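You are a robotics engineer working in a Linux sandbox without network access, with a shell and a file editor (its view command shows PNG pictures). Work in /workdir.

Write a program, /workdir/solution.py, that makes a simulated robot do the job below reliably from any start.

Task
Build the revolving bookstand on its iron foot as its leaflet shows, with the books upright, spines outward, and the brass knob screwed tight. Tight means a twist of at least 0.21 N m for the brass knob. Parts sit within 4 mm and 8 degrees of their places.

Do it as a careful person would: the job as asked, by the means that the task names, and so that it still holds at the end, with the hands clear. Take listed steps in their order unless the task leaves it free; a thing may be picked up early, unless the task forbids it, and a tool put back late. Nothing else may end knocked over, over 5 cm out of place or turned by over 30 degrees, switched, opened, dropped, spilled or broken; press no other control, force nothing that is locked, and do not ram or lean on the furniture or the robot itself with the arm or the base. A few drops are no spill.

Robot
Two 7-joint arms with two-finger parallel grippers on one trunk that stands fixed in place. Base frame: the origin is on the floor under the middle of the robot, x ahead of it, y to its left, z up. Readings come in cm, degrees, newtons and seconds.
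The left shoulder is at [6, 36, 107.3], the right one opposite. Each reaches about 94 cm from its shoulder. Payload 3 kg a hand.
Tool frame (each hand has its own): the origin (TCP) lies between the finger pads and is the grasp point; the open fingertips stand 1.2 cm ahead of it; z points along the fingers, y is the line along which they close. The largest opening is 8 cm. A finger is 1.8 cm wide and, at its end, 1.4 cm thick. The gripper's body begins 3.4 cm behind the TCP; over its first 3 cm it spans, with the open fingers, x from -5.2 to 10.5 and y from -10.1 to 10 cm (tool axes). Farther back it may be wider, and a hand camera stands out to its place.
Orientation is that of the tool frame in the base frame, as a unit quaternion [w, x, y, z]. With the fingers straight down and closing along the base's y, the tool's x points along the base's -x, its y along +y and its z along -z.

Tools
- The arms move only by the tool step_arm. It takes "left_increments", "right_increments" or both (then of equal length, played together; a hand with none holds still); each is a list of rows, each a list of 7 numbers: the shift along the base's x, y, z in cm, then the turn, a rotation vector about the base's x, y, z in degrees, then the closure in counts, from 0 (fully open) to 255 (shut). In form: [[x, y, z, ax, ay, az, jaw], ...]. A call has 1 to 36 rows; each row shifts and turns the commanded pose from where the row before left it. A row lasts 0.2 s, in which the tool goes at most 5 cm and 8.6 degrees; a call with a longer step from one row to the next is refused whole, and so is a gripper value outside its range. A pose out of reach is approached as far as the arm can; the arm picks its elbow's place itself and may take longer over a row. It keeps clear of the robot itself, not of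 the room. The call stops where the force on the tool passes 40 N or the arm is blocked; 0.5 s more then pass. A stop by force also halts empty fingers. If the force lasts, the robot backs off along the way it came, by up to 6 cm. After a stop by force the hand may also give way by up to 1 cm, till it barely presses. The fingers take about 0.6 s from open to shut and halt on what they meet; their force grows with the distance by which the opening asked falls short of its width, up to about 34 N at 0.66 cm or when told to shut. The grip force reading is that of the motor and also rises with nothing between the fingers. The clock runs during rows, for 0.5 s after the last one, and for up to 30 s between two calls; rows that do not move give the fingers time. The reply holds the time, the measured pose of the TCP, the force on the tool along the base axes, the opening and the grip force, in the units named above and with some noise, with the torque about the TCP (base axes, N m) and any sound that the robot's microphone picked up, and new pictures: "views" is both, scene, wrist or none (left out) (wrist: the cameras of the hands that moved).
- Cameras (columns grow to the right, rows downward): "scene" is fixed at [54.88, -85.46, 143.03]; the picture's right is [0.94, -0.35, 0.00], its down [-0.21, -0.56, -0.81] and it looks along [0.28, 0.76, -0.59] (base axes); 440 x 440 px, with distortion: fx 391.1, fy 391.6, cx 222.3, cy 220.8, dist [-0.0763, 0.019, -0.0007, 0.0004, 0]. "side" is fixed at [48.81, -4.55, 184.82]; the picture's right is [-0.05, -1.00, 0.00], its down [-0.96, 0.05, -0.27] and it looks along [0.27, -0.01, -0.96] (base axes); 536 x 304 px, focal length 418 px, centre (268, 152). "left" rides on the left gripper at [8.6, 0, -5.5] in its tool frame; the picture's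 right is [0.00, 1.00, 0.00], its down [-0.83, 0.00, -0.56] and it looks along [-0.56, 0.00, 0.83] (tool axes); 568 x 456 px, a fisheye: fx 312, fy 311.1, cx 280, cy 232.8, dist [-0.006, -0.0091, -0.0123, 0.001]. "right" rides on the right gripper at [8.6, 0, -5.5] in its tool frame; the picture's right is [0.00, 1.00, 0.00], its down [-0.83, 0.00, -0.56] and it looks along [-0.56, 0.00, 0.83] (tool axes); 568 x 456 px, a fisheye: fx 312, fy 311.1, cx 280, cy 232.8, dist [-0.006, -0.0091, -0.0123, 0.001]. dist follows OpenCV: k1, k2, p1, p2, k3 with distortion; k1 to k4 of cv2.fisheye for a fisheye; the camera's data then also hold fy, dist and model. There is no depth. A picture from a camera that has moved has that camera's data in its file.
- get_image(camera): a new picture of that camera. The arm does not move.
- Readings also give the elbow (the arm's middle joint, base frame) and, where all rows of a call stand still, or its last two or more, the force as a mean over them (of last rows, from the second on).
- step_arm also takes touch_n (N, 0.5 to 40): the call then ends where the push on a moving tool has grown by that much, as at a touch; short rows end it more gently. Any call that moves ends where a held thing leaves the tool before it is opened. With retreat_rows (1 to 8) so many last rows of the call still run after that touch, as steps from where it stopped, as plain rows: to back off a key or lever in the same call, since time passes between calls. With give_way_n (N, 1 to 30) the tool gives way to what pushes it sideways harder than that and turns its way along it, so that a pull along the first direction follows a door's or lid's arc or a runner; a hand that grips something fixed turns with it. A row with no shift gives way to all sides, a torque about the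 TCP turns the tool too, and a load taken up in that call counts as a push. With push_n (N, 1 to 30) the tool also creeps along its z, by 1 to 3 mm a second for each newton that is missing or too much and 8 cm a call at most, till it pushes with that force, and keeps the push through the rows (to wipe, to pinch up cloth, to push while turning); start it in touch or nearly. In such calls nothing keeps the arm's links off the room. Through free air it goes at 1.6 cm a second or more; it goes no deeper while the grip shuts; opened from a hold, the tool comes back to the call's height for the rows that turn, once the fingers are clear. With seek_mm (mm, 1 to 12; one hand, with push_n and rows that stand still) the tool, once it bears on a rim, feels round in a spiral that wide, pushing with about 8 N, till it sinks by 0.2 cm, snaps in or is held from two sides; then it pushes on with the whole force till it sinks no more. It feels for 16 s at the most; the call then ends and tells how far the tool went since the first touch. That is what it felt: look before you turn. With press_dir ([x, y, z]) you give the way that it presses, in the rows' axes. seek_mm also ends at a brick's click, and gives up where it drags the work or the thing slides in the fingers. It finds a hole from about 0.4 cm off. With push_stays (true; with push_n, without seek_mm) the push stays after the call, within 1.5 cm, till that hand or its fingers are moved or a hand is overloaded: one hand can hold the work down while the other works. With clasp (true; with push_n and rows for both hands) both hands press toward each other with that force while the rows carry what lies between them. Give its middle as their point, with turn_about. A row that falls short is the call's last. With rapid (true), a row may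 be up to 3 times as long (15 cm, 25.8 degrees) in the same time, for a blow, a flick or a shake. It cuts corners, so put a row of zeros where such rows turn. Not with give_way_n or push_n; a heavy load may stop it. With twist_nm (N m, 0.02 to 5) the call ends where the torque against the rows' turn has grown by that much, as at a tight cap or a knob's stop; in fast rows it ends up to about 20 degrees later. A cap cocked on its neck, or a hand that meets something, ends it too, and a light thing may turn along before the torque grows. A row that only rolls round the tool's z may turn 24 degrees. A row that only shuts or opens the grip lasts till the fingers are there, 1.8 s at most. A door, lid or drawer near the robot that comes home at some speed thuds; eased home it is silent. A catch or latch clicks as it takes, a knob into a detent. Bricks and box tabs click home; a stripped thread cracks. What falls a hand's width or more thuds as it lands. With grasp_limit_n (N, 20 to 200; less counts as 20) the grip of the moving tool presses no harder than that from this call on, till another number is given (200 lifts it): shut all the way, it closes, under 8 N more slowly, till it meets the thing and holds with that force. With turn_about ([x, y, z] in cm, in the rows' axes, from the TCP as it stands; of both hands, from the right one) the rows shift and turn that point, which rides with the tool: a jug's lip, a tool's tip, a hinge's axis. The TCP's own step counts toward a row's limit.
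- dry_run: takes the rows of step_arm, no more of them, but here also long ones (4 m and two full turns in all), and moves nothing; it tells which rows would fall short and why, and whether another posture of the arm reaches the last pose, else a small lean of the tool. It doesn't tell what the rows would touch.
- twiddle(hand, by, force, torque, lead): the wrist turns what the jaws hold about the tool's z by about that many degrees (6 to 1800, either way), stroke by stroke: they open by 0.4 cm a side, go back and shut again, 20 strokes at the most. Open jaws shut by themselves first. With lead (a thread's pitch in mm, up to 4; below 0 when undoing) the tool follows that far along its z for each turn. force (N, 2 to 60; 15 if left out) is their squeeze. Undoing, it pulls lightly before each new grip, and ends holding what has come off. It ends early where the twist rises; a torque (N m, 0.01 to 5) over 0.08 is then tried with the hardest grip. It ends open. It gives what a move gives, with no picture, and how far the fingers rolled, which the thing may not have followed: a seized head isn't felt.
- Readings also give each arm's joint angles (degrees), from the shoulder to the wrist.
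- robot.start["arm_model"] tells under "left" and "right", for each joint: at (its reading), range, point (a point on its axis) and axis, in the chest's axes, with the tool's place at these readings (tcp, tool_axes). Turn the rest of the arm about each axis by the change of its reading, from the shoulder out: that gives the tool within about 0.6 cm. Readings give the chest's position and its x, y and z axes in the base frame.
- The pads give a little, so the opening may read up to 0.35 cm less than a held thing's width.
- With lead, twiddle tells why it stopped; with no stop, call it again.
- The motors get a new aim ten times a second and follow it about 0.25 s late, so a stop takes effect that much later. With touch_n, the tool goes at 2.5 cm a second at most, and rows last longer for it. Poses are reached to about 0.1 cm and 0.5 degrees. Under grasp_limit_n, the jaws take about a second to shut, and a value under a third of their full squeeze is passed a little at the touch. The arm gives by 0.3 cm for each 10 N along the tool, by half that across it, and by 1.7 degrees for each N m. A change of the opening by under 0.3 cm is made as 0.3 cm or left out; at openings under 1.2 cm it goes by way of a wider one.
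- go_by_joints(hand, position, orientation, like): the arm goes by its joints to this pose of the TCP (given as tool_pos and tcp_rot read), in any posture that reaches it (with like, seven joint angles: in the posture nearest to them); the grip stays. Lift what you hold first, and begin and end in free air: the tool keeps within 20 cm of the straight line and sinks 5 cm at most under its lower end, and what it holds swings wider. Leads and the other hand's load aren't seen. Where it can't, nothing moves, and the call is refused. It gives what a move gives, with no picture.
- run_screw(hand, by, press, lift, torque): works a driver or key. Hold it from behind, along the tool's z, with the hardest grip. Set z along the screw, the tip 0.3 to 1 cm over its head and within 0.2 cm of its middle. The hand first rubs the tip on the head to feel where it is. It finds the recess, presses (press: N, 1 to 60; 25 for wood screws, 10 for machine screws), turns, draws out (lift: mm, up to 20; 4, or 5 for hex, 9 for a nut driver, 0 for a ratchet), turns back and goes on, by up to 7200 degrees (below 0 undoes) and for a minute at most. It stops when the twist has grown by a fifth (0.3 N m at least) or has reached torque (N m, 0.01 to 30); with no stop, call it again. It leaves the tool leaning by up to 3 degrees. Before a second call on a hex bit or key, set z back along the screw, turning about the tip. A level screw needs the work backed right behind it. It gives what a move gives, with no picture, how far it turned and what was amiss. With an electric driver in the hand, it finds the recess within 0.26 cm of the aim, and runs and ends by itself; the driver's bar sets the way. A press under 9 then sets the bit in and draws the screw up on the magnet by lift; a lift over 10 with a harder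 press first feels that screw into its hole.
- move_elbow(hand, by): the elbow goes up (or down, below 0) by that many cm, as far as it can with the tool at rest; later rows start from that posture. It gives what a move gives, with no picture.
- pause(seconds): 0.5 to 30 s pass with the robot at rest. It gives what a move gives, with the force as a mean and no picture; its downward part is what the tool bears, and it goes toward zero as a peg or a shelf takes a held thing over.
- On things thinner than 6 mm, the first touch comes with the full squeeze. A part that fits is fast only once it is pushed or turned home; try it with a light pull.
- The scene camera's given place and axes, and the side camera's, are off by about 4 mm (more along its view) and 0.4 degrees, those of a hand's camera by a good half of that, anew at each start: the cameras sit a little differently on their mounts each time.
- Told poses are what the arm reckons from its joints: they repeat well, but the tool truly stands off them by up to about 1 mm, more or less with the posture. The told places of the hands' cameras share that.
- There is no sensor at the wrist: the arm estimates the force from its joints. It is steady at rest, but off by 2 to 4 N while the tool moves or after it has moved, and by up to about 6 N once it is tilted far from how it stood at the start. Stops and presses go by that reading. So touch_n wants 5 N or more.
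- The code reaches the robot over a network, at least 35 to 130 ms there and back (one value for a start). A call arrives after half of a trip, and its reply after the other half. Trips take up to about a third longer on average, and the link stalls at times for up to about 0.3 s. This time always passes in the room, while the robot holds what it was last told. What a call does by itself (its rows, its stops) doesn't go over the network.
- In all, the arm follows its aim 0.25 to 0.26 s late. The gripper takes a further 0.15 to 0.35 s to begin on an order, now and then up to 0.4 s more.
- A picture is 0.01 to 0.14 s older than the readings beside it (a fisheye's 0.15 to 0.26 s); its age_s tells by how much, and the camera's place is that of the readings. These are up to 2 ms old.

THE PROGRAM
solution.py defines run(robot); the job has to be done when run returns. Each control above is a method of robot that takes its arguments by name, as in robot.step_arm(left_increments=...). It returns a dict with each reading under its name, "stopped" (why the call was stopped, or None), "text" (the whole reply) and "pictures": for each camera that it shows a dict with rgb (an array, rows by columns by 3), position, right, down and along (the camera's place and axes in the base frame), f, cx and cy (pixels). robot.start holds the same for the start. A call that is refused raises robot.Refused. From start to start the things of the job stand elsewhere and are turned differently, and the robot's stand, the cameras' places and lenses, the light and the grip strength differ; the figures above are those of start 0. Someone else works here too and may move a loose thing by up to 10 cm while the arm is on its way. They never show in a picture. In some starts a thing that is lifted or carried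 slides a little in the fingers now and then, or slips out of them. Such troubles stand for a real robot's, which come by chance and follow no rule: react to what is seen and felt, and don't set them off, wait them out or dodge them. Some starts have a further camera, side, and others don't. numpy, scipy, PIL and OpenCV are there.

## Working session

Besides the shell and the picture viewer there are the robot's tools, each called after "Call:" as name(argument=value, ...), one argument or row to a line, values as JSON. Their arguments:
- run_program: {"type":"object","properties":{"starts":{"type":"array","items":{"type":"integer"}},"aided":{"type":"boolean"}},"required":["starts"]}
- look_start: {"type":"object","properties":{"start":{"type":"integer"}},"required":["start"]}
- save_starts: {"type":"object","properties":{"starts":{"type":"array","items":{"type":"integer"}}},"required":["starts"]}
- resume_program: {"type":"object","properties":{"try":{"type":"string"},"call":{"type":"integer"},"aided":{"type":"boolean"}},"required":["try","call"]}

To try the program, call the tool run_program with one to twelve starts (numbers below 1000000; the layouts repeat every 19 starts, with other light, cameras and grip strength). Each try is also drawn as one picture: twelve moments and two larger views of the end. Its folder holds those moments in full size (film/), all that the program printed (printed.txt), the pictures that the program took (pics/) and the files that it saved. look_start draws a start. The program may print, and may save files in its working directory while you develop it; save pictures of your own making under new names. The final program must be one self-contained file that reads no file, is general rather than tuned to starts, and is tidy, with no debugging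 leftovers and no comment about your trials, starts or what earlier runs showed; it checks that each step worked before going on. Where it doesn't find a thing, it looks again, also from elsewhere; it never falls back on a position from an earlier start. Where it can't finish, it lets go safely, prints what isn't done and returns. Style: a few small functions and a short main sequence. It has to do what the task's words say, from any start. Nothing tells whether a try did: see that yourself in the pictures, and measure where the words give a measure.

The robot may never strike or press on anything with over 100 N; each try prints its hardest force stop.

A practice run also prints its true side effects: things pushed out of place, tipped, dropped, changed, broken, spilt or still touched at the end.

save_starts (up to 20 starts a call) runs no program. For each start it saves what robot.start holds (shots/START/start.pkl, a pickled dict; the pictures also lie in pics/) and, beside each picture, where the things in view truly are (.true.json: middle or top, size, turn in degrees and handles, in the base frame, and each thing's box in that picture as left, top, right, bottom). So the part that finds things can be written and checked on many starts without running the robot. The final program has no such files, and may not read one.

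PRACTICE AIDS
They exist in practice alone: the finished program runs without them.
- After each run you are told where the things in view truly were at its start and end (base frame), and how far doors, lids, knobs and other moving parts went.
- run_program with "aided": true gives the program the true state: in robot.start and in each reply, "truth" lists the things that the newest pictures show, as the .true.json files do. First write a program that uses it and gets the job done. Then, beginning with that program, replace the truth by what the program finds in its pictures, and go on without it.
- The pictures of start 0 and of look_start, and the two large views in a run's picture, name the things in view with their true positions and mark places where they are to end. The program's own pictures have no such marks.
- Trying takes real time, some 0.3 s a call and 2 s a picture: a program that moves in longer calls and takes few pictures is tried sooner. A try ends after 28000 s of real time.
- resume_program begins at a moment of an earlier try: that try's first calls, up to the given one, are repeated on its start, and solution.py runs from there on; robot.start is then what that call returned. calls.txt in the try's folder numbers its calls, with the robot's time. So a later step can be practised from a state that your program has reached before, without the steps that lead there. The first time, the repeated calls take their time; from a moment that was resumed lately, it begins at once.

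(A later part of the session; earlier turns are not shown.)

```bash
cd /workdir && ls && cat src/a_base.py src/b_shapes.py
```

```text
dev
pics
runs
shots
solution.py
src
start0
v
"""Build the revolving bookstand with two arms and their hand cameras.

Lengths are in cm and angles in degrees, in the base frame; poses are 4 x 4 matrices.
"""
import functools
import itertools
import time

import cv2
import numpy as np
from scipy import ndimage
from scipy.spatial.transform import Rotation


class Trouble(Exception):
    """A step didn't go as planned."""


# ---------------------------------------------------------------- geometry

def shift(x=0.0, y=0.0, z=0.0):
    pose = np.eye(4)
    pose[:3, 3] = x, y, z
    return pose


def turn(x=0.0, y=0.0, z=0.0):
    """The pose of a rotation vector."""
    pose = np.eye(4)
    pose[:3, :3] = Rotation.from_rotvec([x, y, z], degrees=True).as_matrix()
    return pose


def carry_points(pose, points):
    return points @ np.swapaxes(pose[..., :3, :3], -1, -2) + pose[..., None, :3, 3]


def nudged(pose, step):
    """The pose shifted by step[:3] and turned about its own origin by step[3:]."""
    moved = turn(*step[3:]) @ pose
    moved[:3, 3] = pose[:3, 3] + step[:3]
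    return moved


def step_between(start, end):
    spin = Rotation.from_matrix(end[:3, :3] @ start[:3, :3].T)
    return np.r_[end[:3, 3] - start[:3, 3], spin.as_rotvec(degrees=True)]


def length(vectors):
    return np.linalg.norm(vectors, axis=-1)


def unit(vectors):
    return vectors / np.maximum(length(vectors), 1e-9)[..., None]


def dot(a, b):
    return np.sum(a * b, axis=-1)


def wrap(angle, period=360):
    return (angle + period / 2) % period - period / 2


def tilt_of(pose):
    return np.degrees(np.arccos(np.clip(pose[..., 2, 2], -1, 1)))


def yaw_of(pose):
    return np.degrees(np.arctan2(pose[..., 1, 0] - pose[..., 0, 1], pose[..., 0, 0] + pose[..., 1, 1]))


UP = np.array([0.0, 0.0, 1.0])
FINGERS_DOWN = np.diag([-1.0, 1.0, -1.0, 1.0])
inverse = np.linalg.inv


def hand_pose(x, y, z, yaw=0.0, pitch=0.0):
    """Fingers down and the camera looking towards yaw; pitch leans the fingertips that way too."""
    return shift(x, y, z) @ turn(z=yaw) @ turn(y=-pitch) @ FINGERS_DOWN


# ---------------------------------------------------------------- shapes

MAT = 74.9
ROUND = np.array([(np.cos(a), np.sin(a)) for a in np.radians(np.arange(0, 360, 15))])
SQUARE = np.array([(1, 1), (-1, 1), (-1, -1), (1, -1)], float)


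def box_points(middle, half, spacing):
    """Points all over the faces of a box."""
    ticks = [np.linspace(-h, h, int(2 * h / spacing) + 2) for h in half]
    grid = np.stack(np.meshgrid(*ticks), -1).reshape(-1, 3)
    return middle + grid[(np.abs(grid) >= half).any(1)]


class Shape:
    """A part's edges, points on its surface, and boxes inside it that hide what lies behind.

    A body is an outline, scaled by a profile of (size, height) from bottom to top. A mark is the
    rim (outline, height) of a hole. The part looks the same after each turn by period."""

    def __init__(self, period, bodies, marks=()):
        self.period, self.edges, self.cloud, self.cores = period, [], [], []
        for outline, profile in bodies:
            self.add_body(outline, np.array([(0, profile[0][1]), *profile, (0, profile[-1][1])], float))
        for outline, height in marks:
            corners = np.c_[outline, np.full(len(outline), height)]
            for start, end in zip(corners, np.roll(corners, -1, 0)):
                self.add_edge(start, end, UP, UP, True)
        self.points, self.tangents, self.one_face, self.other_face, self.sharp, self.weights = (
            np.array(column) for column in zip(*self.edges))
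        self.cloud, self.cores = np.vstack(self.cloud), np.array(self.cores)
        self.height = self.cloud[:, 2].max()

    def add_edge(self, start, end, one_face, other_face, sharp=False):
        span = length(end - start)
        count = int(np.ceil(span / 0.6))
        for share in (np.arange(count) + 0.5) / max(count, 1):
            self.edges.append((start + share * (end - start), unit(end - start), one_face, other_face,
                               sharp or one_face @ other_face < 0.6, span / count))

    def add_body(self, outline, profile):
        mesh = np.array([np.c_[size * outline, np.full(len(outline), z)] for size, z in profile])
        ahead = np.roll(mesh, -1, 1)
        faces = unit(np.cross(ahead[1:] - mesh[:-1], mesh[1:] - ahead[:-1]))
        for i, k in np.ndindex(faces.shape[:2]):
            if i:
                self.add_edge(mesh[i, k], ahead[i, k], faces[i - 1, k], faces[i, k])
            if profile[i + 1, 1] > profile[i, 1]:
                self.add_edge(mesh[i, k], mesh[i + 1, k], faces[i, k - 1], faces[i, k])
            quad = np.array([[mesh[i, k], ahead[i, k]], [mesh[i + 1, k], ahead[i + 1, k]]])
            across, along = (int(length(np.diff(quad, axis=axis)).max() / 0.22) + 2 for axis in (1, 0))
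            self.cloud.append(np.linspace(*np.linspace(quad[:, 0], quad[:, 1], across, axis=1), along).reshape(-1, 3))
        inner = outline.max(0) * (1 if len(outline) == 4 else 0.68)
        for (size, low), (next_size, high) in zip(profile, profile[1:]):
            if high > low + 0.3:
                self.cores.append([(0, 0, (low + high) / 2), (*inner * min(size, next_size), (high - low) / 2)])

    def outline(self, pose, eye):
        """Points, tangents and lengths of the edges that face the eye."""
        sight = carry_points(inverse(pose), eye[None]) - self.points
        one, other = dot(self.one_face, sight) > 0, dot(self.other_face, sight) > 0
        shown = np.where(self.sharp, one | other, one != other)
        return carry_points(pose, self.points[shown]), self.tangents[shown] @ pose[:3, :3].T, self.weights[shown]

    def resting(self, rotation, floor=MAT):
        return shift(z=floor - (self.cloud @ rotation[2, :3]).min()) @ rotation


def slab(width, thickness, height):
    return Shape(180, [(SQUARE * [width / 2, thickness / 2], [(1, 0), (1, height)])])


QUARTERS = [turn(z=90 * k) for k in range(4)]
SOCKETS = [(outline @ quarter[:2, :2].T, 1.4) for quarter in QUARTERS
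           for outline in (SQUARE * [2.835, 0.435] + [4.475, 1.095], ROUND * 0.4 + 6.6)]
SHAPES = {
    "shelf": Shape(90, [(SQUARE, [(7.5, 0), (7.5, 1.4), (1.5, 1.4), (1.5, 10), (0.88, 10), (0.88, 12)]),
                        (ROUND, [(0.36, 12), (0.36, 13.4)])], SOCKETS),
    "top": Shape(90, [(SQUARE, [(7.5, 0), (7.5, 0.77), (2, 0.77), (2, 2.17)])], [(SQUARE * 0.93, 2.17)]),
    "foot": Shape(0, [(ROUND, [(6.2, 0), (6.2, 0.45), (4.5, 1.65), (4.5, 2.05), (0.6, 2.05), (0.6, 4.9), (0.45, 5.1)])]),
    "book": slab(5.5, 3, 7.6),
    "divider": slab(5.6, 0.8, 9.5),
    "post": Shape(0, [(ROUND, [(0.36, 0), (0.36, 0.9), (0.6, 0.9), (0.6, 1.7), (0.49, 2.7), (0.58, 4.8),
                               (0.48, 7.7), (0.6, 8.7), (0.6, 9.4)])]),
    "knob": Shape(0, [(ROUND, [(1.5, 0), (1.5, 1.4), (0.65, 1.65), (0.55, 2.15), (0.85, 2.7), (0.7, 3.1), (0.19, 3.6)])]),
}


def hand_boxes(opening):
    """The hand as boxes (middle, half size) in its tool frame."""
    boxes = [[(0, 0, -7), (2.1, 10.3, 3.6)], [(-3.7, 0, -6.7), (1.6, 2, 2.1)], [(8.95, 0, -6.9), (1.75, 1.3, 1.95)],
             [(0, 0, -15), (4.6, 4.6, 4.5)]]
    for side in (1, -1):
        for out, z, half in ((0.75, 0.2, (0.9, 0.75, 1.02)), (1.4, -1.4, (1, 0.8, 0.6)), (1.75, -2.7, (1.1, 0.95, 0.7))):
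            boxes.append([(0, side * (opening / 2 + out), z), half])
    return np.array(boxes)


class Part:
    def __init__(self, kind, pose, colour=None):
        self.kind, self.shape, self.pose, self.colour = kind, SHAPES[kind], pose, colour
        self.support = 0.0

    def __str__(self):
        return f"{self.colour} {self.kind}" if self.colour else self.kind

    def middle(self):
        return self.pose[:3, 3] + self.pose[:3, 2] * self.shape.height / 2

    def cloud(self):
        return carry_points(self.pose, self.shape.cloud)

    def overlaps(self, other):
        """Whether the two would be inside each other."""
        def inside(one, two):
            points = carry_points(inverse(two.pose) @ one.pose, one.shape.cloud[::3])
            return (np.abs(points[:, None] - two.shape.cores[:, 0]) < two.shape.cores[:, 1] + 0.1).all(2).any(1).mean()
        return length(self.middle() - other.middle()) < 16 and max(inside(self, other), inside(other, self)) > 0.3
```

```bash
cd /workdir && cat src/c_vision.py src/d_arm.py
```

```text
# ---------------------------------------------------------------- seeing

def hidden(eye, points, pose, boxes, margin=-0.04):
    """Which points the boxes, given in the frame of pose, hide from the eye."""
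    back = inverse(pose)
    start = carry_points(back, eye[None])
    rays = (carry_points(back, points) - start + 1e-9)[:, None]
    low, high = ((boxes[:, 0] + side * (boxes[:, 1] + margin) - start) / rays for side in (-1, 1))
    enter, leave = np.minimum(low, high).max(-1), np.maximum(low, high).min(-1)
    return ((enter < leave) & (enter < 1) & (enter > 0)).any(1)


class View:
    """A picture of a hand's fisheye camera."""

    def __init__(self, picture, arm):
        self.arm, self.hand, self.fingers = arm, arm.pose, hand_boxes(arm.opening)
        self.rgb = np.asarray(picture["rgb"])
        self.focus, self.centre = np.array([picture["f"], picture["fy"]]), np.array([picture["cx"], picture["cy"]])
        self.angles = np.linspace(0, 1.25, 200)
        self.radii = self.angles * np.polyval([*picture["dist"][::-1], 1], self.angles ** 2)
        left, _, right = np.linalg.svd(np.array([picture["right"], picture["down"], picture["along"]]).T)
        self.told = shift(*picture["position"])
        self.told[:3, :3] = left @ right
        self.smooth = cv2.GaussianBlur(self.rgb.astype(np.float32), (0, 0), 0.7)
        self.slopes = [cv2.Scharr(self.smooth, -1, *order, scale=1 / 32) for order in ((1, 0), (0, 1))]
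        self.faint = 2 + 0.025 * cv2.GaussianBlur(self.smooth.max(2), (0, 0), 3)

    @property
    def camera(self):
        return self.told @ self.arm.mount

    @property
    def eye(self):
        return self.camera[:3, 3]

    def project(self, points):
        local = (points - self.eye) @ self.camera[:3, :3]
        radius = np.interp(np.arctan2(length(local[:, :2]), local[:, 2]), self.angles, self.radii)
        return self.centre + self.focus * unit(local[:, :2]) * radius[:, None]

    def rays(self, pixels):
        flat = (pixels - self.centre) / self.focus
        angle = np.interp(length(flat), self.radii, self.angles)
        return np.c_[unit(flat) * np.sin(angle)[:, None], np.cos(angle)] @ self.camera[:3, :3].T

    def shows(self, points, parts=()):
        """Which points are in the picture, near enough, and behind neither the hand nor the parts."""
        pixels, eye = self.project(points), self.eye
        shown = ((pixels > 4) & (pixels < np.array(self.rgb.shape[1::-1]) - 5)).all(1)
        shown &= (length((pixels - self.centre) / self.focus) < 1.02) & (length(points - eye) < 55)
        shown[shown] = ~hidden(eye, points[shown], self.hand, self.fingers, 0.08)
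        for part in parts:
            if shown.any() and (length(np.cross(unit(points[shown] - eye), part.middle() - eye)) < 13).any():
                shown[shown] = ~hidden(eye, points[shown], part.pose, part.shape.cores)
        return shown

    def edge_pixels(self):
        """The pixels on edges, but for the hand's, and the picture's slope at each."""
        slope_x, slope_y = (np.int16(16 * slope / self.faint[..., None]) for slope in self.slopes)
        rows, columns = np.nonzero(cv2.Canny(slope_x, slope_y, 6, 12, L2gradient=True))
        pixels, slopes = np.c_[columns, rows], np.stack([slope_x[rows, columns], slope_y[rows, columns]], -1) / 16
        keep = self.shows(self.eye + 25 * self.rays(pixels))
        return pixels[keep], slopes[np.arange(len(rows)), length(slopes).argmax(1)][keep]

    @staticmethod
    def sample(image, pixels):
        return cv2.remap(image, pixels.astype(np.float32), None, cv2.INTER_CUBIC, borderMode=cv2.BORDER_REPLICATE)

    def find_edges(self, points, tangents, reach):
        """Seek each edge within reach pixels: normals, offsets along them, pixel sizes, clearness from 0 to 1."""
        normals = unit(np.cross(points - self.eye, tangents))
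        pixels = self.project(points)
        along = unit(self.project(points + 0.01 * tangents) - pixels)
        across = along[:, ::-1] * [1, -1]
        size = 0.01 / dot(self.project(points + 0.01 * normals) - pixels, across)
        steps = np.arange(-reach - 1, reach + 2)
        line = pixels[:, None] + steps[:, None] * across[:, None]
        slopes = np.stack([sum(self.sample(slope, line + k * along[:, None]) for k in (-1.5, 0, 1.5)) / 3
                           for slope in self.slopes], -1)
        strength, skew = (length(dot(slopes, way[:, None, None])) for way in (across, along))
        clear = np.clip((strength - skew) / self.sample(self.faint, pixels[:, None]), 0, None)[:, 1:-1] ** 2
        before, here, after = strength[:, :-2], strength[:, 1:-1], strength[:, 2:]
        clear = clear / (1 + clear) * (here > before) * (here >= after)
        offsets = steps[1:-1] + (before - after) / np.minimum(2 * (before + after - 2 * here), -1e-6)
        best = np.arange(len(points)), np.argmax(clear / (1 + (offsets / (0.7 * reach)) ** 2), 1)
        return normals, np.where(clear[best] > 0, offsets[best], 0) * size, np.abs(size), clear[best]


RESTING = (1, 1, 0.02, 0.05, 0.05, 10)
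LOOSE = (1, 1, 1, 10, 10, 10)
MOUNT_PLAY = (0.1, 0.1, 0.2, 0.15, 0.15, 0.15)


def fit(parts, views, scene=(), play=RESTING, reaches=(5, 4, 3, 2, 2), calibrate=False):
    """Move the parts till their edges lie on those in the views, and rate how many of them do.

    play says how far each may have shifted and turned. With calibrate the cameras' mounts are fitted too."""
    arms = list({view.arm.side: view.arm for view in views}.values()) if calibrate else []
    starts = [part.pose for part in parts] + [np.eye(4)] * len(arms)
    stiffness = 1 / np.r_[np.broadcast_to(play, (len(parts), 6)).ravel(), np.tile(MOUNT_PLAY, len(arms))] ** 2
    for step, reach in enumerate(reaches):
        if step in (0, len(reaches) - 2):
            seen = visible_edges(parts, views, scene)
        now = [part.pose for part in parts] + [arm.mount for arm in arms]
        matrix, pull = np.diag(stiffness), stiffness * np.concatenate(list(map(step_between, now, starts)))
        found, total = np.zeros(len(parts)), np.full(len(parts), 2.0)
        for index, view, points, tangents, weights in seen:
            pose = parts[index].pose
            points = carry_points(pose, points)
            normals, offsets, size, clear = view.find_edges(points, tangents @ pose[:3, :3].T, reach)
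            slopes, slots = np.c_[normals, np.radians(np.cross(points - pose[:3, 3], normals))], 6 * index + np.arange(6)
            if calibrate:
                told = view.told[:3, :3]
                slopes = np.c_[slopes, -normals @ told, -np.radians(np.cross(points - view.eye, normals)) @ told]
                slots = np.r_[slots, 6 * (len(parts) + arms.index(view.arm)) + np.arange(6)]
            trust = weights * clear / (0.5 * size) ** 2 / (1 + (offsets / (0.3 * reach * size)) ** 2)
            matrix[np.ix_(slots, slots)] += slopes.T * trust @ slopes
            pull[slots] += slopes.T * trust @ offsets
            found[index] += weights * clear @ np.exp(-(offsets / (size + 0.04)) ** 2)
            total[index] += weights.sum()
        steps = np.linalg.solve(matrix, pull).reshape(-1, 6)
        for part, change, support in zip(parts, steps, found / total):
            part.pose, part.support = nudged(part.pose, change), support
        for arm, change in zip(arms, steps[len(parts):]):
            arm.mount = nudged(arm.mount, change)


def visible_edges(parts, views, scene):
    """For each part and view, the edges to be seen, in the part's own frame."""
    seen = []
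    for (index, part), view in itertools.product(enumerate(parts), views):
        points, tangents, weights = part.shape.outline(part.pose, view.eye)
        shown = view.shows(points, dict.fromkeys([*parts, *scene]))
        if shown.any():
            back = inverse(part.pose)
            seen.append((index, view, carry_points(back, points[shown]), tangents[shown] @ back[:3, :3].T, weights[shown]))
    return seen


CORNER, CELL, CELLS = np.array([50.0, -60.0]), 0.25, (200, 420)
GRID = CORNER + CELL * np.stack(np.indices(CELLS), -1)


def cells_of(points):
    index = np.round((points[..., :2] - CORNER) / CELL).astype(int)
    return tuple(np.clip(index[..., k], 0, CELLS[k] - 1) for k in (0, 1))


class Sweep:
    """Where, on each level over the bench, the views agree on an edge: one map for each level
    direction, and a last one for upright edges."""

    BINS, BORDER = 12, 60

    def __init__(self, views, known):
        self.levels = {}
        votes = [self.votes(view, known) for view in views]
        self.eyes, self.rays, self.bins, self.weights = map(np.concatenate, zip(*votes))
        spots = np.insert(GRID[::4, ::4], 2, MAT + 4, axis=2)
        cover = sum(view.shows(spots.reshape(-1, 3)) for view in views).reshape(spots.shape[:2])
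        self.cover = cv2.resize(cv2.blur(np.float32(np.maximum(cover, 3)), (7, 7)), CELLS[::-1])

    def votes(self, view, known):
        """The view's edge pixels that no known part explains."""
        explained = np.zeros(view.faint.shape, np.uint8)
        for index, _, points, tangents, weights in visible_edges(known, [view], ()):
            ends = [view.project(carry_points(known[index].pose, points + side * weights[:, None] * tangents))
                    for side in (-0.6, 0.6)]
            cv2.polylines(explained, np.int32(np.round(np.stack(ends, 1))), False, 1, 4)
        pixels, slopes = view.edge_pixels
        rays, beside = view.rays(pixels), view.rays(pixels + unit(slopes[:, ::-1] * [1, -1]))
        keep = (rays[:, 2] < -0.45) & (explained[pixels[:, 1], pixels[:, 0]] == 0)
        rays, beside = (-ray[keep] / ray[keep, 2:] for ray in (rays, beside))
        clear = dot(slopes, slopes)[keep]
        weights = length(beside - rays) * clear / (0.7 + clear)
        upright = (length(np.cross(unit(beside - rays), unit(rays * [1, 1, 0]))) < 0.2) & (length(rays[:, :2]) > 0.2)
        rays, bins = np.r_[rays, rays[upright]], np.r_[self.bin(beside - rays), np.full(upright.sum(), self.BINS)]
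        return np.tile(view.eye, (len(rays), 1)), rays, bins, np.r_[weights, 1.5 * weights[upright]]

    def bin(self, directions):
        level = np.round(np.arctan2(directions[:, 1], directions[:, 0]) / np.pi * self.BINS).astype(int) % self.BINS
        return np.where(np.abs(directions[:, 2]) > 0.97, self.BINS, level)

    def level(self, index):
        if index not in self.levels:
            drop = self.eyes[:, 2] - index * CELL
            size = (self.BINS + 1, *CELLS)
            cells = np.ravel_multi_index((self.bins, *cells_of(self.eyes + self.rays * drop[:, None])), size)
            votes = np.bincount(cells, self.weights * drop / CELL, np.prod(size)).reshape(size)
            votes = np.pad(np.float32(votes[:, 1:-1, 1:-1]), ((0, 0), (1, 1), (1, 1))) / self.cover
            votes[:-1] += 0.6 * (np.roll(votes[:-1], 1, 0) + np.roll(votes[:-1], -1, 0))
            votes = np.array([cv2.GaussianBlur(v, (0, 0), 0.7) - cv2.GaussianBlur(v, (0, 0), 3) for v in votes])
            self.levels[index] = np.pad(np.int8(120 * np.tanh(3 * votes)), [(0, 0)] + [(self.BORDER,) * 2] * 2)
        return self.levels[index]

    def score(self, shape, pose):
        """How well the shape's edges meet the votes, with the pose shifted to each cell."""
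        tangents = shape.tangents @ pose[:3, :3].T
        facing = np.maximum(shape.one_face @ pose[2, :3], shape.other_face @ pose[2, :3])
        weights = shape.weights * np.where(shape.sharp, np.clip(0.4 + facing, 0, 1), 0.15 * (np.abs(facing) < 0.5))
        picks = np.searchsorted(np.cumsum(weights), (np.arange(64) + 0.5) / 64 * weights.sum())
        cells = np.round(carry_points(pose, shape.points[picks]) / CELL).astype(int) + [self.BORDER, self.BORDER, 0]
        total = np.zeros(CELLS, np.int16)
        for (x, y, z), direction in zip(cells, self.bin(tangents[picks])):
            total += self.level(z)[direction, x:x + CELLS[0], y:y + CELLS[1]]
        return total

    def proposals(self, shape, poses, count):
        """The best places for the shape, lying as in one of the poses."""
        best, which = np.zeros(CELLS, np.int16), np.zeros(CELLS, int)
        for index, pose in enumerate(poses):
            score = self.score(shape, pose)
            which[score > best] = index
            best = np.maximum(best, score)
        peaks = np.argwhere((best == ndimage.maximum_filter(best, 7)) & (best > 0))
        peaks = peaks[np.argsort(-best[tuple(peaks.T)])[:count]]
        return [shift(*GRID[i, j]) @ poses[which[i, j]] for i, j in peaks]


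# ---------------------------------------------------------------- arms

class Arm:
    """One arm: where it can go, and moves that keep track of its commanded pose."""

    UPPER, FORE, FORE_BEND, WRIST_OFFSET, WRIST_TO_TCP = 32.66, 39.28, 12.1, 8.8, 21.04

    def __init__(self, robot, side):
        self.robot, self.side = robot, side
        self.sign = 1 if side == "left" else -1
        model = robot.start["arm_model"][side]
        self.shoulder = np.add(robot.start["chest position"], model["point"][0])
        self.roll_range = model["range"][6]
        self.jaw, self.mount = 0, np.eye(4)
        self.read(robot.start)
        self.aim = self.pose

    def read(self, reply):
        w, x, y, z = reply[self.side + "_tcp_rot"]
        self.pose = shift(*reply[self.side + "_tool_pos"])
        self.pose[:3, :3] = Rotation.from_quat([x, y, z, w]).as_matrix()
        self.opening = reply[self.side + "_opening"]
        self.force = np.array(reply[self.side + "_ft_force"])
        self.roll = reply[self.side + "_joint angles"][6]
        self.stopped = reply["stopped"]

    def posture(self, poses):
        """With the elbow up: the wrist's distance from the shoulder, its bend and its roll."""
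        fingers = poses[..., :3, 2]
        flange = poses[..., :3, 3] - self.WRIST_TO_TCP * fingers - self.shoulder
        forearm = unit(flange * [1, 1, 0]) - 0.6 * UP
        for _ in range(4):
            outward = unit(forearm - dot(forearm, fingers)[..., None] * fingers)
            wrist = flange - self.WRIST_OFFSET * outward
            span = length(wrist)
            cosine = (span ** 2 + self.FORE ** 2 - self.UPPER ** 2) / (2 * span * self.FORE)
            slope = np.arcsin(wrist[..., 2] / span) - np.arccos(np.clip(cosine, -1, 1)) - np.radians(self.FORE_BEND)
            forearm = unit(wrist * [1, 1, 0]) * np.cos(slope)[..., None] + UP * np.sin(slope)[..., None]
        bend = np.degrees(np.arccos(np.clip(dot(forearm, fingers), -1, 1)))
        roll = np.degrees(np.arctan2(-dot(outward, poses[..., :3, 1]), -dot(outward, poses[..., :3, 0])))
        middle = np.mean(self.roll_range)
        return span, bend, middle + wrap(self.sign * roll - middle)

    def reaches(self, poses):
        span, bend, roll = self.posture(poses)
        low, high = self.roll_range
        return (span < self.UPPER + self.FORE - 0.7) & (bend > 14) & (roll > low + 8) & (roll < high - 8)

    def coordinates(self, pose):
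        """Position, lean and yaw of a hand pose, the yaw unwound as the wrist has to take it."""
        upright = pose @ FINGERS_DOWN
        bearing = pose[:2, 3] - self.shoulder[:2]
        rough = np.degrees(np.arctan2(bearing[1], bearing[0])) + self.sign * self.posture(pose)[2]
        lean = unit(np.cross(UP, upright[:3, 2]))[:2] * tilt_of(upright)
        return np.r_[pose[:3, 3], lean, rough + wrap(yaw_of(upright) - rough)]

    def between(self, start, end, stride=2.5):
        """Poses from start to end, a row apart."""
        first, last = self.coordinates(start), self.coordinates(end)
        count = int(np.ceil(max(length((last - first)[:3]) / stride, length((last - first)[3:]) / 7.5, 1)))
        steps = np.linspace(first, last, count + 1)[1:]
        leans = Rotation.from_rotvec(steps[:, 3:] * [1, 1, 0], degrees=True)
        poses = np.tile(np.eye(4), (count, 1, 1))
        poses[:, :3, :3] = (leans * Rotation.from_rotvec(steps[:, 3:] * UP, degrees=True)).as_matrix()
        poses[:, :3, 3] = steps[:, :3]
        return poses @ FINGERS_DOWN

    def rows(self, path, stride):
        rows, last = [], self.aim
        for waypoint in path:
            for pose in self.between(last, waypoint, stride):
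                rows.append([*map(float, step_between(last, pose)), self.jaw])
                last = pose
        return rows

    def move(self, *path, stride=3.5, rest=2, **options):
        """Go through the poses of path. Tells whether the arm got there without a stop."""
        rows = self.rows(path, stride) + [[0, 0, 0, 0, 0, 0, self.jaw]] * rest
        for first in range(0, len(rows), 36):
            self.read(self.robot.step_arm(**{self.side + "_increments": rows[first:first + 36]}, **options))
            if self.stopped:
                self.aim = self.pose
                return False
        if path:
            self.aim = path[-1]
        return True

    def grip(self, opening):
        self.jaw = int(np.clip(round(255 * (1 - opening / 8)), 0, 255))
        self.move(rest=1)

    def picture(self):
        return self.robot.get_image(camera=self.side)["pictures"][self.side]
```

```bash
cd /workdir && ls dev && cat dev/off.py dev/t1.py dev/t2.py dev/s1.py dev/build.sh
```

```text
P_left.pkl
P_right.pkl
build.sh
cam.py
e1.py
e2.py
e3.py
e4.py
e5.py
e6.py
e7.py
e8.py
e9.py
m1.py
m2.py
m3.py
m4.py
m5.py
m6.py
m7.py
meas.py
mont.py
off.py
s1.py
s2.py
t1.py
t2.py
t3.py
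t4.py
xlib.py
"""offline helpers"""
import sys,os,glob,json,pickle,subprocess,time
sys.path.insert(0,'/workdir/dev')
subprocess.run(['/workdir/dev/build.sh','/tmp/lib_%d.py'%os.getpid()]); exec(compile(open('/tmp/lib_%d.py'%os.getpid()).read(),'/tmp/lib_%d.py'%os.getpid(),'exec'))
from cam import loadpic
from mont import mont
np.set_printoptions(precision=2,suppress=True,linewidth=160)
class FakeRobot:
    start=pickle.load(open('/workdir/shots/0/start.pkl','rb'))
def _camtool():
    p=FakeRobot.start['pictures']['left']; a=Arm(FakeRobot,'left'); return inverse(a.pose)@View(p,a).told
CAMTOOL=_camtool()
def loadviews(files,opening=8,arms=None):
    arms=arms or {s:Arm(FakeRobot,s) for s in('left','right')}; V=[]
    for f in files:
        a=arms['left' if 'left' in os.path.basename(f) else 'right']; p=loadpic(f); a.opening=opening
        v=View(p,a); v.hand=v.told@inverse(CAMTOOL); v.file=f; V.append(v)
    return V,arms
def survey_files(n): return [f for f in sorted(glob.glob(f'/workdir/runs/0[12][90]_start{38+n%19}/pics/*.png')) if '/000_' not in f]
def truth(n):
    T={}
    for f in glob.glob(f'/workdir/shots/{n%19}/pics/*.true.json'):
        t=json.load(open(f)); t=t['things'] if isinstance(t,dict) else t
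        for x in t: T[(x['name'],tuple(x['centre']))]=x
    return list(T.values())
def overlay(view,parts,scene=(),size=400,whole=False):
    uv=[view.project(carry_points(parts[i].pose,p)) for i,v,p,t,w in visible_edges(parts,[view],scene)]
    if not uv and not whole: return None
    uv=np.vstack(uv) if uv else np.zeros((0,2))
    if whole: k=size/568; A=np.array([[k,0,0],[0,k,0]]); dim=(size,int(456*k))
    else:
        c=(uv.min(0)+uv.max(0))/2; h=max(25,(uv.max(0)-uv.min(0)).max()/2+10); k=size/2/h; A=np.array([[k,0,size/2-k*c[0]],[0,k,size/2-k*c[1]]]); dim=(size,size)
    im=cv2.warpAffine((255*(view.rgb[:,:,::-1]/255.)**.75).astype(np.uint8),A,dim,flags=cv2.INTER_CUBIC)
    for u in uv@A[:,:2].T+A[:,2]: cv2.circle(im,(int(u[0]*16),int(u[1]*16)),14,(0,255,0),-1,cv2.LINE_AA,4)
    return im
from off import *
def files(s): return [f for f in sorted(glob.glob(f'/workdir/runs/0[12][290]_start{s}/pics/*.png')) if '/000_' not in f]
for n in map(int,sys.argv[1:]):
  V,arms=loadviews(files(n)); T=truth(n); known=[]; t0=time.time(); line=[]
  for kind,cnt,lift,step in(('shelf',1,0,3),('top',1,0,3),('foot',1,0,0),('book',8,0,6),('divider',4,.2,6),('post',4,.5,0),('knob',1,0,0)):
    sh=SHAPES[kind]; S=Sweep(V,known)
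    poses=[turn(z=a)@sh.resting(np.eye(4),MAT+lift-d) for a in (np.arange(0,sh.period,step) if step else [0]) for d in((0,.45,.85) if kind=='knob' else (0,))]
    C=[Part(kind,p) for p in S.proposals(sh,poses,2*cnt+10)]
    for i,q in enumerate(C): fit([q],V,known,LOOSE if kind=='knob' else RESTING); q.rank=i
    C.sort(key=lambda q:-q.support); got=[]
    for q in C:
        if not any(q.overlaps(o) for o in known+got): got.append(q)
        if len(got)>cnt: break
    known+=got[:cnt]
    if kind in('foot','book'): fit(known,V,calibrate=True,reaches=(6,5,4,3,2,2))
    ok=sum(min([np.hypot(*(q.middle()-x['centre'])[:2]) for q in got[:cnt]])<.3 for x in T if kind in x['name'])
    line.append('%s %d/%d r%d %.2f|%.2f'%(kind[:3],ok,sum(kind in x['name'] for x in T),max(q.rank for q in got[:cnt]),min(q.support for q in got[:cnt]),got[-1].support))
  print(n,'%.0fs'%(time.time()-t0),*line,known[-1].pose[:3,3].round(1),'%.0f'%tilt_of(known[-1].pose),flush=True)
from off import *
def truth_parts(n):
    P=[]
    for x in truth(n):
        kind=[k for k in SHAPES if k in x['name']][0]; z={'divider':.2,'post':.5}.get(kind,0)
        yaw=x['yaw']-(90 if kind=='book' else 0)
        P.append(Part(kind,shift(*x['centre'][:2],MAT+z)@turn(z=yaw),x['name'].split()[0] if kind=='book' else None))
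    return P
if __name__=='__main__':
    n=int(sys.argv[1]); V,arms=loadviews(survey_files(n)); P=truth_parts(n); P0=[p.pose for p in P]
    t=time.time(); fit(P,V,calibrate=True,reaches=(6,5,4,3,2,2,2)); print(time.time()-t)
    for a in arms.values(): print(step_between(np.eye(4),a.mount))
    for p,p0 in zip(P,P0): print(p,'%.2f'%p.support,step_between(p0,p.pose))
    ims=[]
    for k in('divider','post','foot','book'):
        Q=[p for p in P if p.kind==k][:4 if k!='book' else 1]
        ims+=[i for i in(overlay(v,Q,P,300) for v in V) if i is not None][:5]
    mont(ims,'v/a.png',5)
    S=Sweep(V); L=[np.clip(S.level(int(round(z/CELL))).max(0)[60:-60,60:-60]*2.5,0,255).astype(np.uint8)[::-1,::-1] for z in(82.5,84.6)]
    cv2.imwrite('v/b.png',cv2.resize(np.vstack(L),None,fx=2.5,fy=2.5))

SURVEY = {"left": [(62, 24, 0), (67, 6, 0), (73, 8, -90), (77, -3, -180), (80, 20, -180), (71, 26, -100)],
          "right": [(64, -37, 0), (69, -19, 0), (75, -17, 90), (75, -15, 180), (82, -33, 180), (69, -39, 100)]}

def run(robot):
    arms=[Arm(robot,s) for s in('left','right')]
    park=lambda a: a.move(hand_pose(48,48*a.sign,105))
    park(arms[1])
    for a in arms:
        for x,y,yaw in SURVEY[a.side]:
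            a.move(hand_pose(x,y,100,yaw,-15)); a.picture()
            if length(step_between(a.aim,a.pose))>1 or a.stopped: print(a.side,x,y,np.round(step_between(a.aim,a.pose),2),a.stopped)
        park(a)
#!/bin/sh
# usage: dev/build.sh out [extra files]
out=$1; shift; cd /workdir; cat src/[a-z]_*.py "$@" > $out
```

View /workdir/start0/pics/000_scene.png

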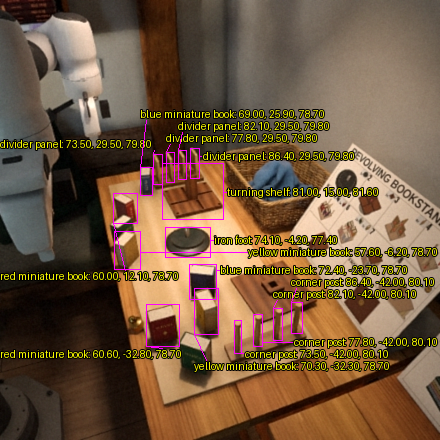

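```bash
cd /workdir && cat dev/mont.py dev/cam.py && ls runs runs/022_start57 runs/022_start57/pics && cat dev/e9.py | head -80
```

```text
import sys,cv2,numpy as np
def mont(files,out,cols,scale=1.,crop=None):
    ims=[]
    for f in files:
        im=cv2.imread(f) if isinstance(f,str) else f
        if crop: im=im[crop[1]:crop[3],crop[0]:crop[2]]
        im=cv2.resize(im,None,fx=scale,fy=scale,interpolation=cv2.INTER_CUBIC)
        if isinstance(f,str): cv2.putText(im,f.split('/')[-1][:-4],(4,16),0,.55,(0,255,255),1)
        ims.append(im)
    H=max(i.shape[0] for i in ims); W=max(i.shape[1] for i in ims)
    ims=[np.pad(i,((0,H-i.shape[0]),(0,W-i.shape[1]),(0,0))) for i in ims]
    while len(ims)%cols: ims.append(np.zeros_like(ims[0]))
    cv2.imwrite(out,np.vstack([np.hstack(ims[i:i+cols]) for i in range(0,len(ims),cols)]))
if __name__=='__main__':
    mont(sys.argv[4:],sys.argv[1],int(sys.argv[2]),float(sys.argv[3]))
import numpy as np, cv2, json, pickle
def loadpic(path):
    p=json.load(open(path[:-4]+'.json')); p['rgb']=cv2.imread(path)[:,:,::-1].copy(); return p
def axes(p):
    M=np.array([p['right'],p['down'],p['along']],float)
    u,_,v=np.linalg.svd(M); return u@v
def project(p,X):
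    X=np.asarray(X,float); c=(X-np.asarray(p['position']))@axes(p).T
    fx=p['f']; fy=p.get('fy',fx); m=p.get('model')
    if m=='fisheye':
        r=np.hypot(c[...,0],c[...,1])+1e-12; t=np.arctan2(r,c[...,2]); k=p['dist']
        td=t*(1+k[0]*t**2+k[1]*t**4+k[2]*t**6+k[3]*t**8)
        x=c[...,0]/r*td; y=c[...,1]/r*td
    else:
        x=c[...,0]/c[...,2]; y=c[...,1]/c[...,2]
        if m=='radial':
            k1,k2,p1,p2,k3=p['dist']; r2=x*x+y*y; g=1+k1*r2+k2*r2**2+k3*r2**3
            x,y=x*g+2*p1*x*y+p2*(r2+2*x*x), y*g+p1*(r2+2*y*y)+2*p2*x*y
    return np.stack([p['cx']+fx*x,p['cy']+fy*y],-1)
def ray(p,uv):
    uv=np.asarray(uv,float); fx=p['f']; fy=p.get('fy',fx); m=p.get('model')
    x=(uv[...,0]-p['cx'])/fx; y=(uv[...,1]-p['cy'])/fy
    if m=='fisheye':
        td=np.hypot(x,y)+1e-12; t=td.copy(); k=p['dist']
        for _ in range(20): t=td/(1+k[0]*t**2+k[1]*t**4+k[2]*t**6+k[3]*t**8)
        d=np.stack([x/td*np.sin(t),y/td*np.sin(t),np.cos(t)],-1)
    else:
        if m=='radial':
            k1,k2,p1,p2,k3=p['dist']; x0,y0=x,y
            for _ in range(20):
                r2=x*x+y*y; g=1+k1*r2+k2*r2**2+k3*r2**3
                x,y=(x0-2*p1*x*y-p2*(r2+2*x*x))/g,(y0-p1*(r2+2*y*y)-2*p2*x*y)/g
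        d=np.stack([x,y,np.ones_like(x)],-1); d/=np.linalg.norm(d,axis=-1,keepdims=True)
    return d@axes(p)
def onz(p,uv,z):
    d=ray(p,uv); o=np.asarray(p['position']); return o+d*((z-o[2])/d[...,2])[...,None]
def tri(obs):
    A=np.zeros((3,3)); b=np.zeros(3)
    for p,uv in obs:
        d=ray(p,uv); M=np.eye(3)-np.outer(d,d); A+=M; b+=M@np.asarray(p['position'])
    return np.linalg.solve(A,b)
def ortho(p,z,x0,x1,y0,y1,s,interp=cv2.INTER_CUBIC):
    """top view, up=+x, left=+y; s px/cm"""
    xs=x1-(np.arange(int((x1-x0)*s))+.5)/s; ys=y1-(np.arange(int((y1-y0)*s))+.5)/s
    X,Y=np.meshgrid(xs,ys,indexing='ij'); uv=project(p,np.stack([X,Y,np.full_like(X,z)],-1)).astype(np.float32)
    return cv2.remap(p['rgb'],uv[...,0],uv[...,1],interp)
def save(path,rgb): cv2.imwrite(path,np.ascontiguousarray(rgb[:,:,::-1]) if rgb.ndim==3 else rgb)
runs:
002_start13
003_start0
004_start0
005_start0
006_start0
007_start0
008_start0
009_start0
010_start0
011_start0
012_start0
013_start0
013_start1
013_start19
013_start2
013_start20
013_start3
013_start4
013_start5
014_start19
015_start19
016_start19
017_start19
018_start19
019_start38
019_start39
019_start40
019_start41
019_start42
019_start43
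019_start44
019_start45
019_start46
019_start47
020_start48
020_start49
020_start50
020_start51
020_start52
020_start53
020_start54
020_start55
020_start56
021_start0
022_start57
022_start59
022_start62
022_start64
022_start68
022_start70
022_start73
022_start74

runs/022_start57:
calls.txt
film
film.png
pics
printed.txt
solution.py

runs/022_start57/pics:
000_left.json
000_left.png
000_right.json
000_right.png
000_scene.json
000_scene.png
000_side.json
000_side.png
003_left.json
003_left.png
006_left.json
006_left.png
008_left.json
008_left.png
011_left.json
011_left.png
013_left.json
013_left.png
016_left.json
016_left.png
020_right.json
020_right.png
022_right.json
022_right.png
025_right.json
025_right.png
027_right.json
027_right.png
030_right.json
030_right.png
032_right.json
032_right.png
def things(r):
    T=r.get('truth'); return T['things'] if isinstance(T,dict) else T
def run(robot):
    R=H(robot,'right'); L=H(robot,'left'); H.show=lambda s,tag='':None
    L.go([50,35,105],0,0); R.go([50,-40,105],0,0)
    books=[t for t in things(robot.get_image(camera='scene')) if 'book' in t['name'] and t['centre'][1]<-5 and t['centre'][0]<78]
    n=0; t0=0
    for b in books:
        p=np.array(b['centre']); yaw=b['yaw']%180-90
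        R.go([p[0],p[1],95],yaw); R.grip(4.4); R.go([p[0],p[1],80.5])
        while n<16:
            n+=1; R.grip(0); o=R.last['right_opening']; t0=R.last['time']; msg=''
            for q in ([p[0],p[1],93],[p[0]+4,p[1]+12,98],[p[0],p[1],93]):
                r=R.go(q)
                if r['stopped']: msg='DROP at %s t+%.1f %s'%(r['right_tool_pos'],r['time']-t0,[l for l in r['text'].split('\n') if 'heard' in l or 'stopped' in l][-1][:60]); break
            if msg: print(n,b['name'][:4],p,msg); R.sync(False); R.go([R.p[0],R.p[1],100]); break
            T=[t for t in things(robot.get_image(camera='right')) if t['name']==b['name'] and t['centre'][2]>83]
            d=np.array(T[0]['centre'])-[p[0],p[1],91.2] if T else np.zeros(3)
            print(n,np.round(d,1),T[0]['tilt'] if T else '?',R.last['right_opening'],end=' | ')
            R.go([p[0],p[1],82.5-d[2]]); R.go([p[0],p[1],80.55-d[2]],step=.7); R.grip(4.4); R.go([p[0],p[1],80.5])
        if n>=16: R.dz(15); break
    print()
```

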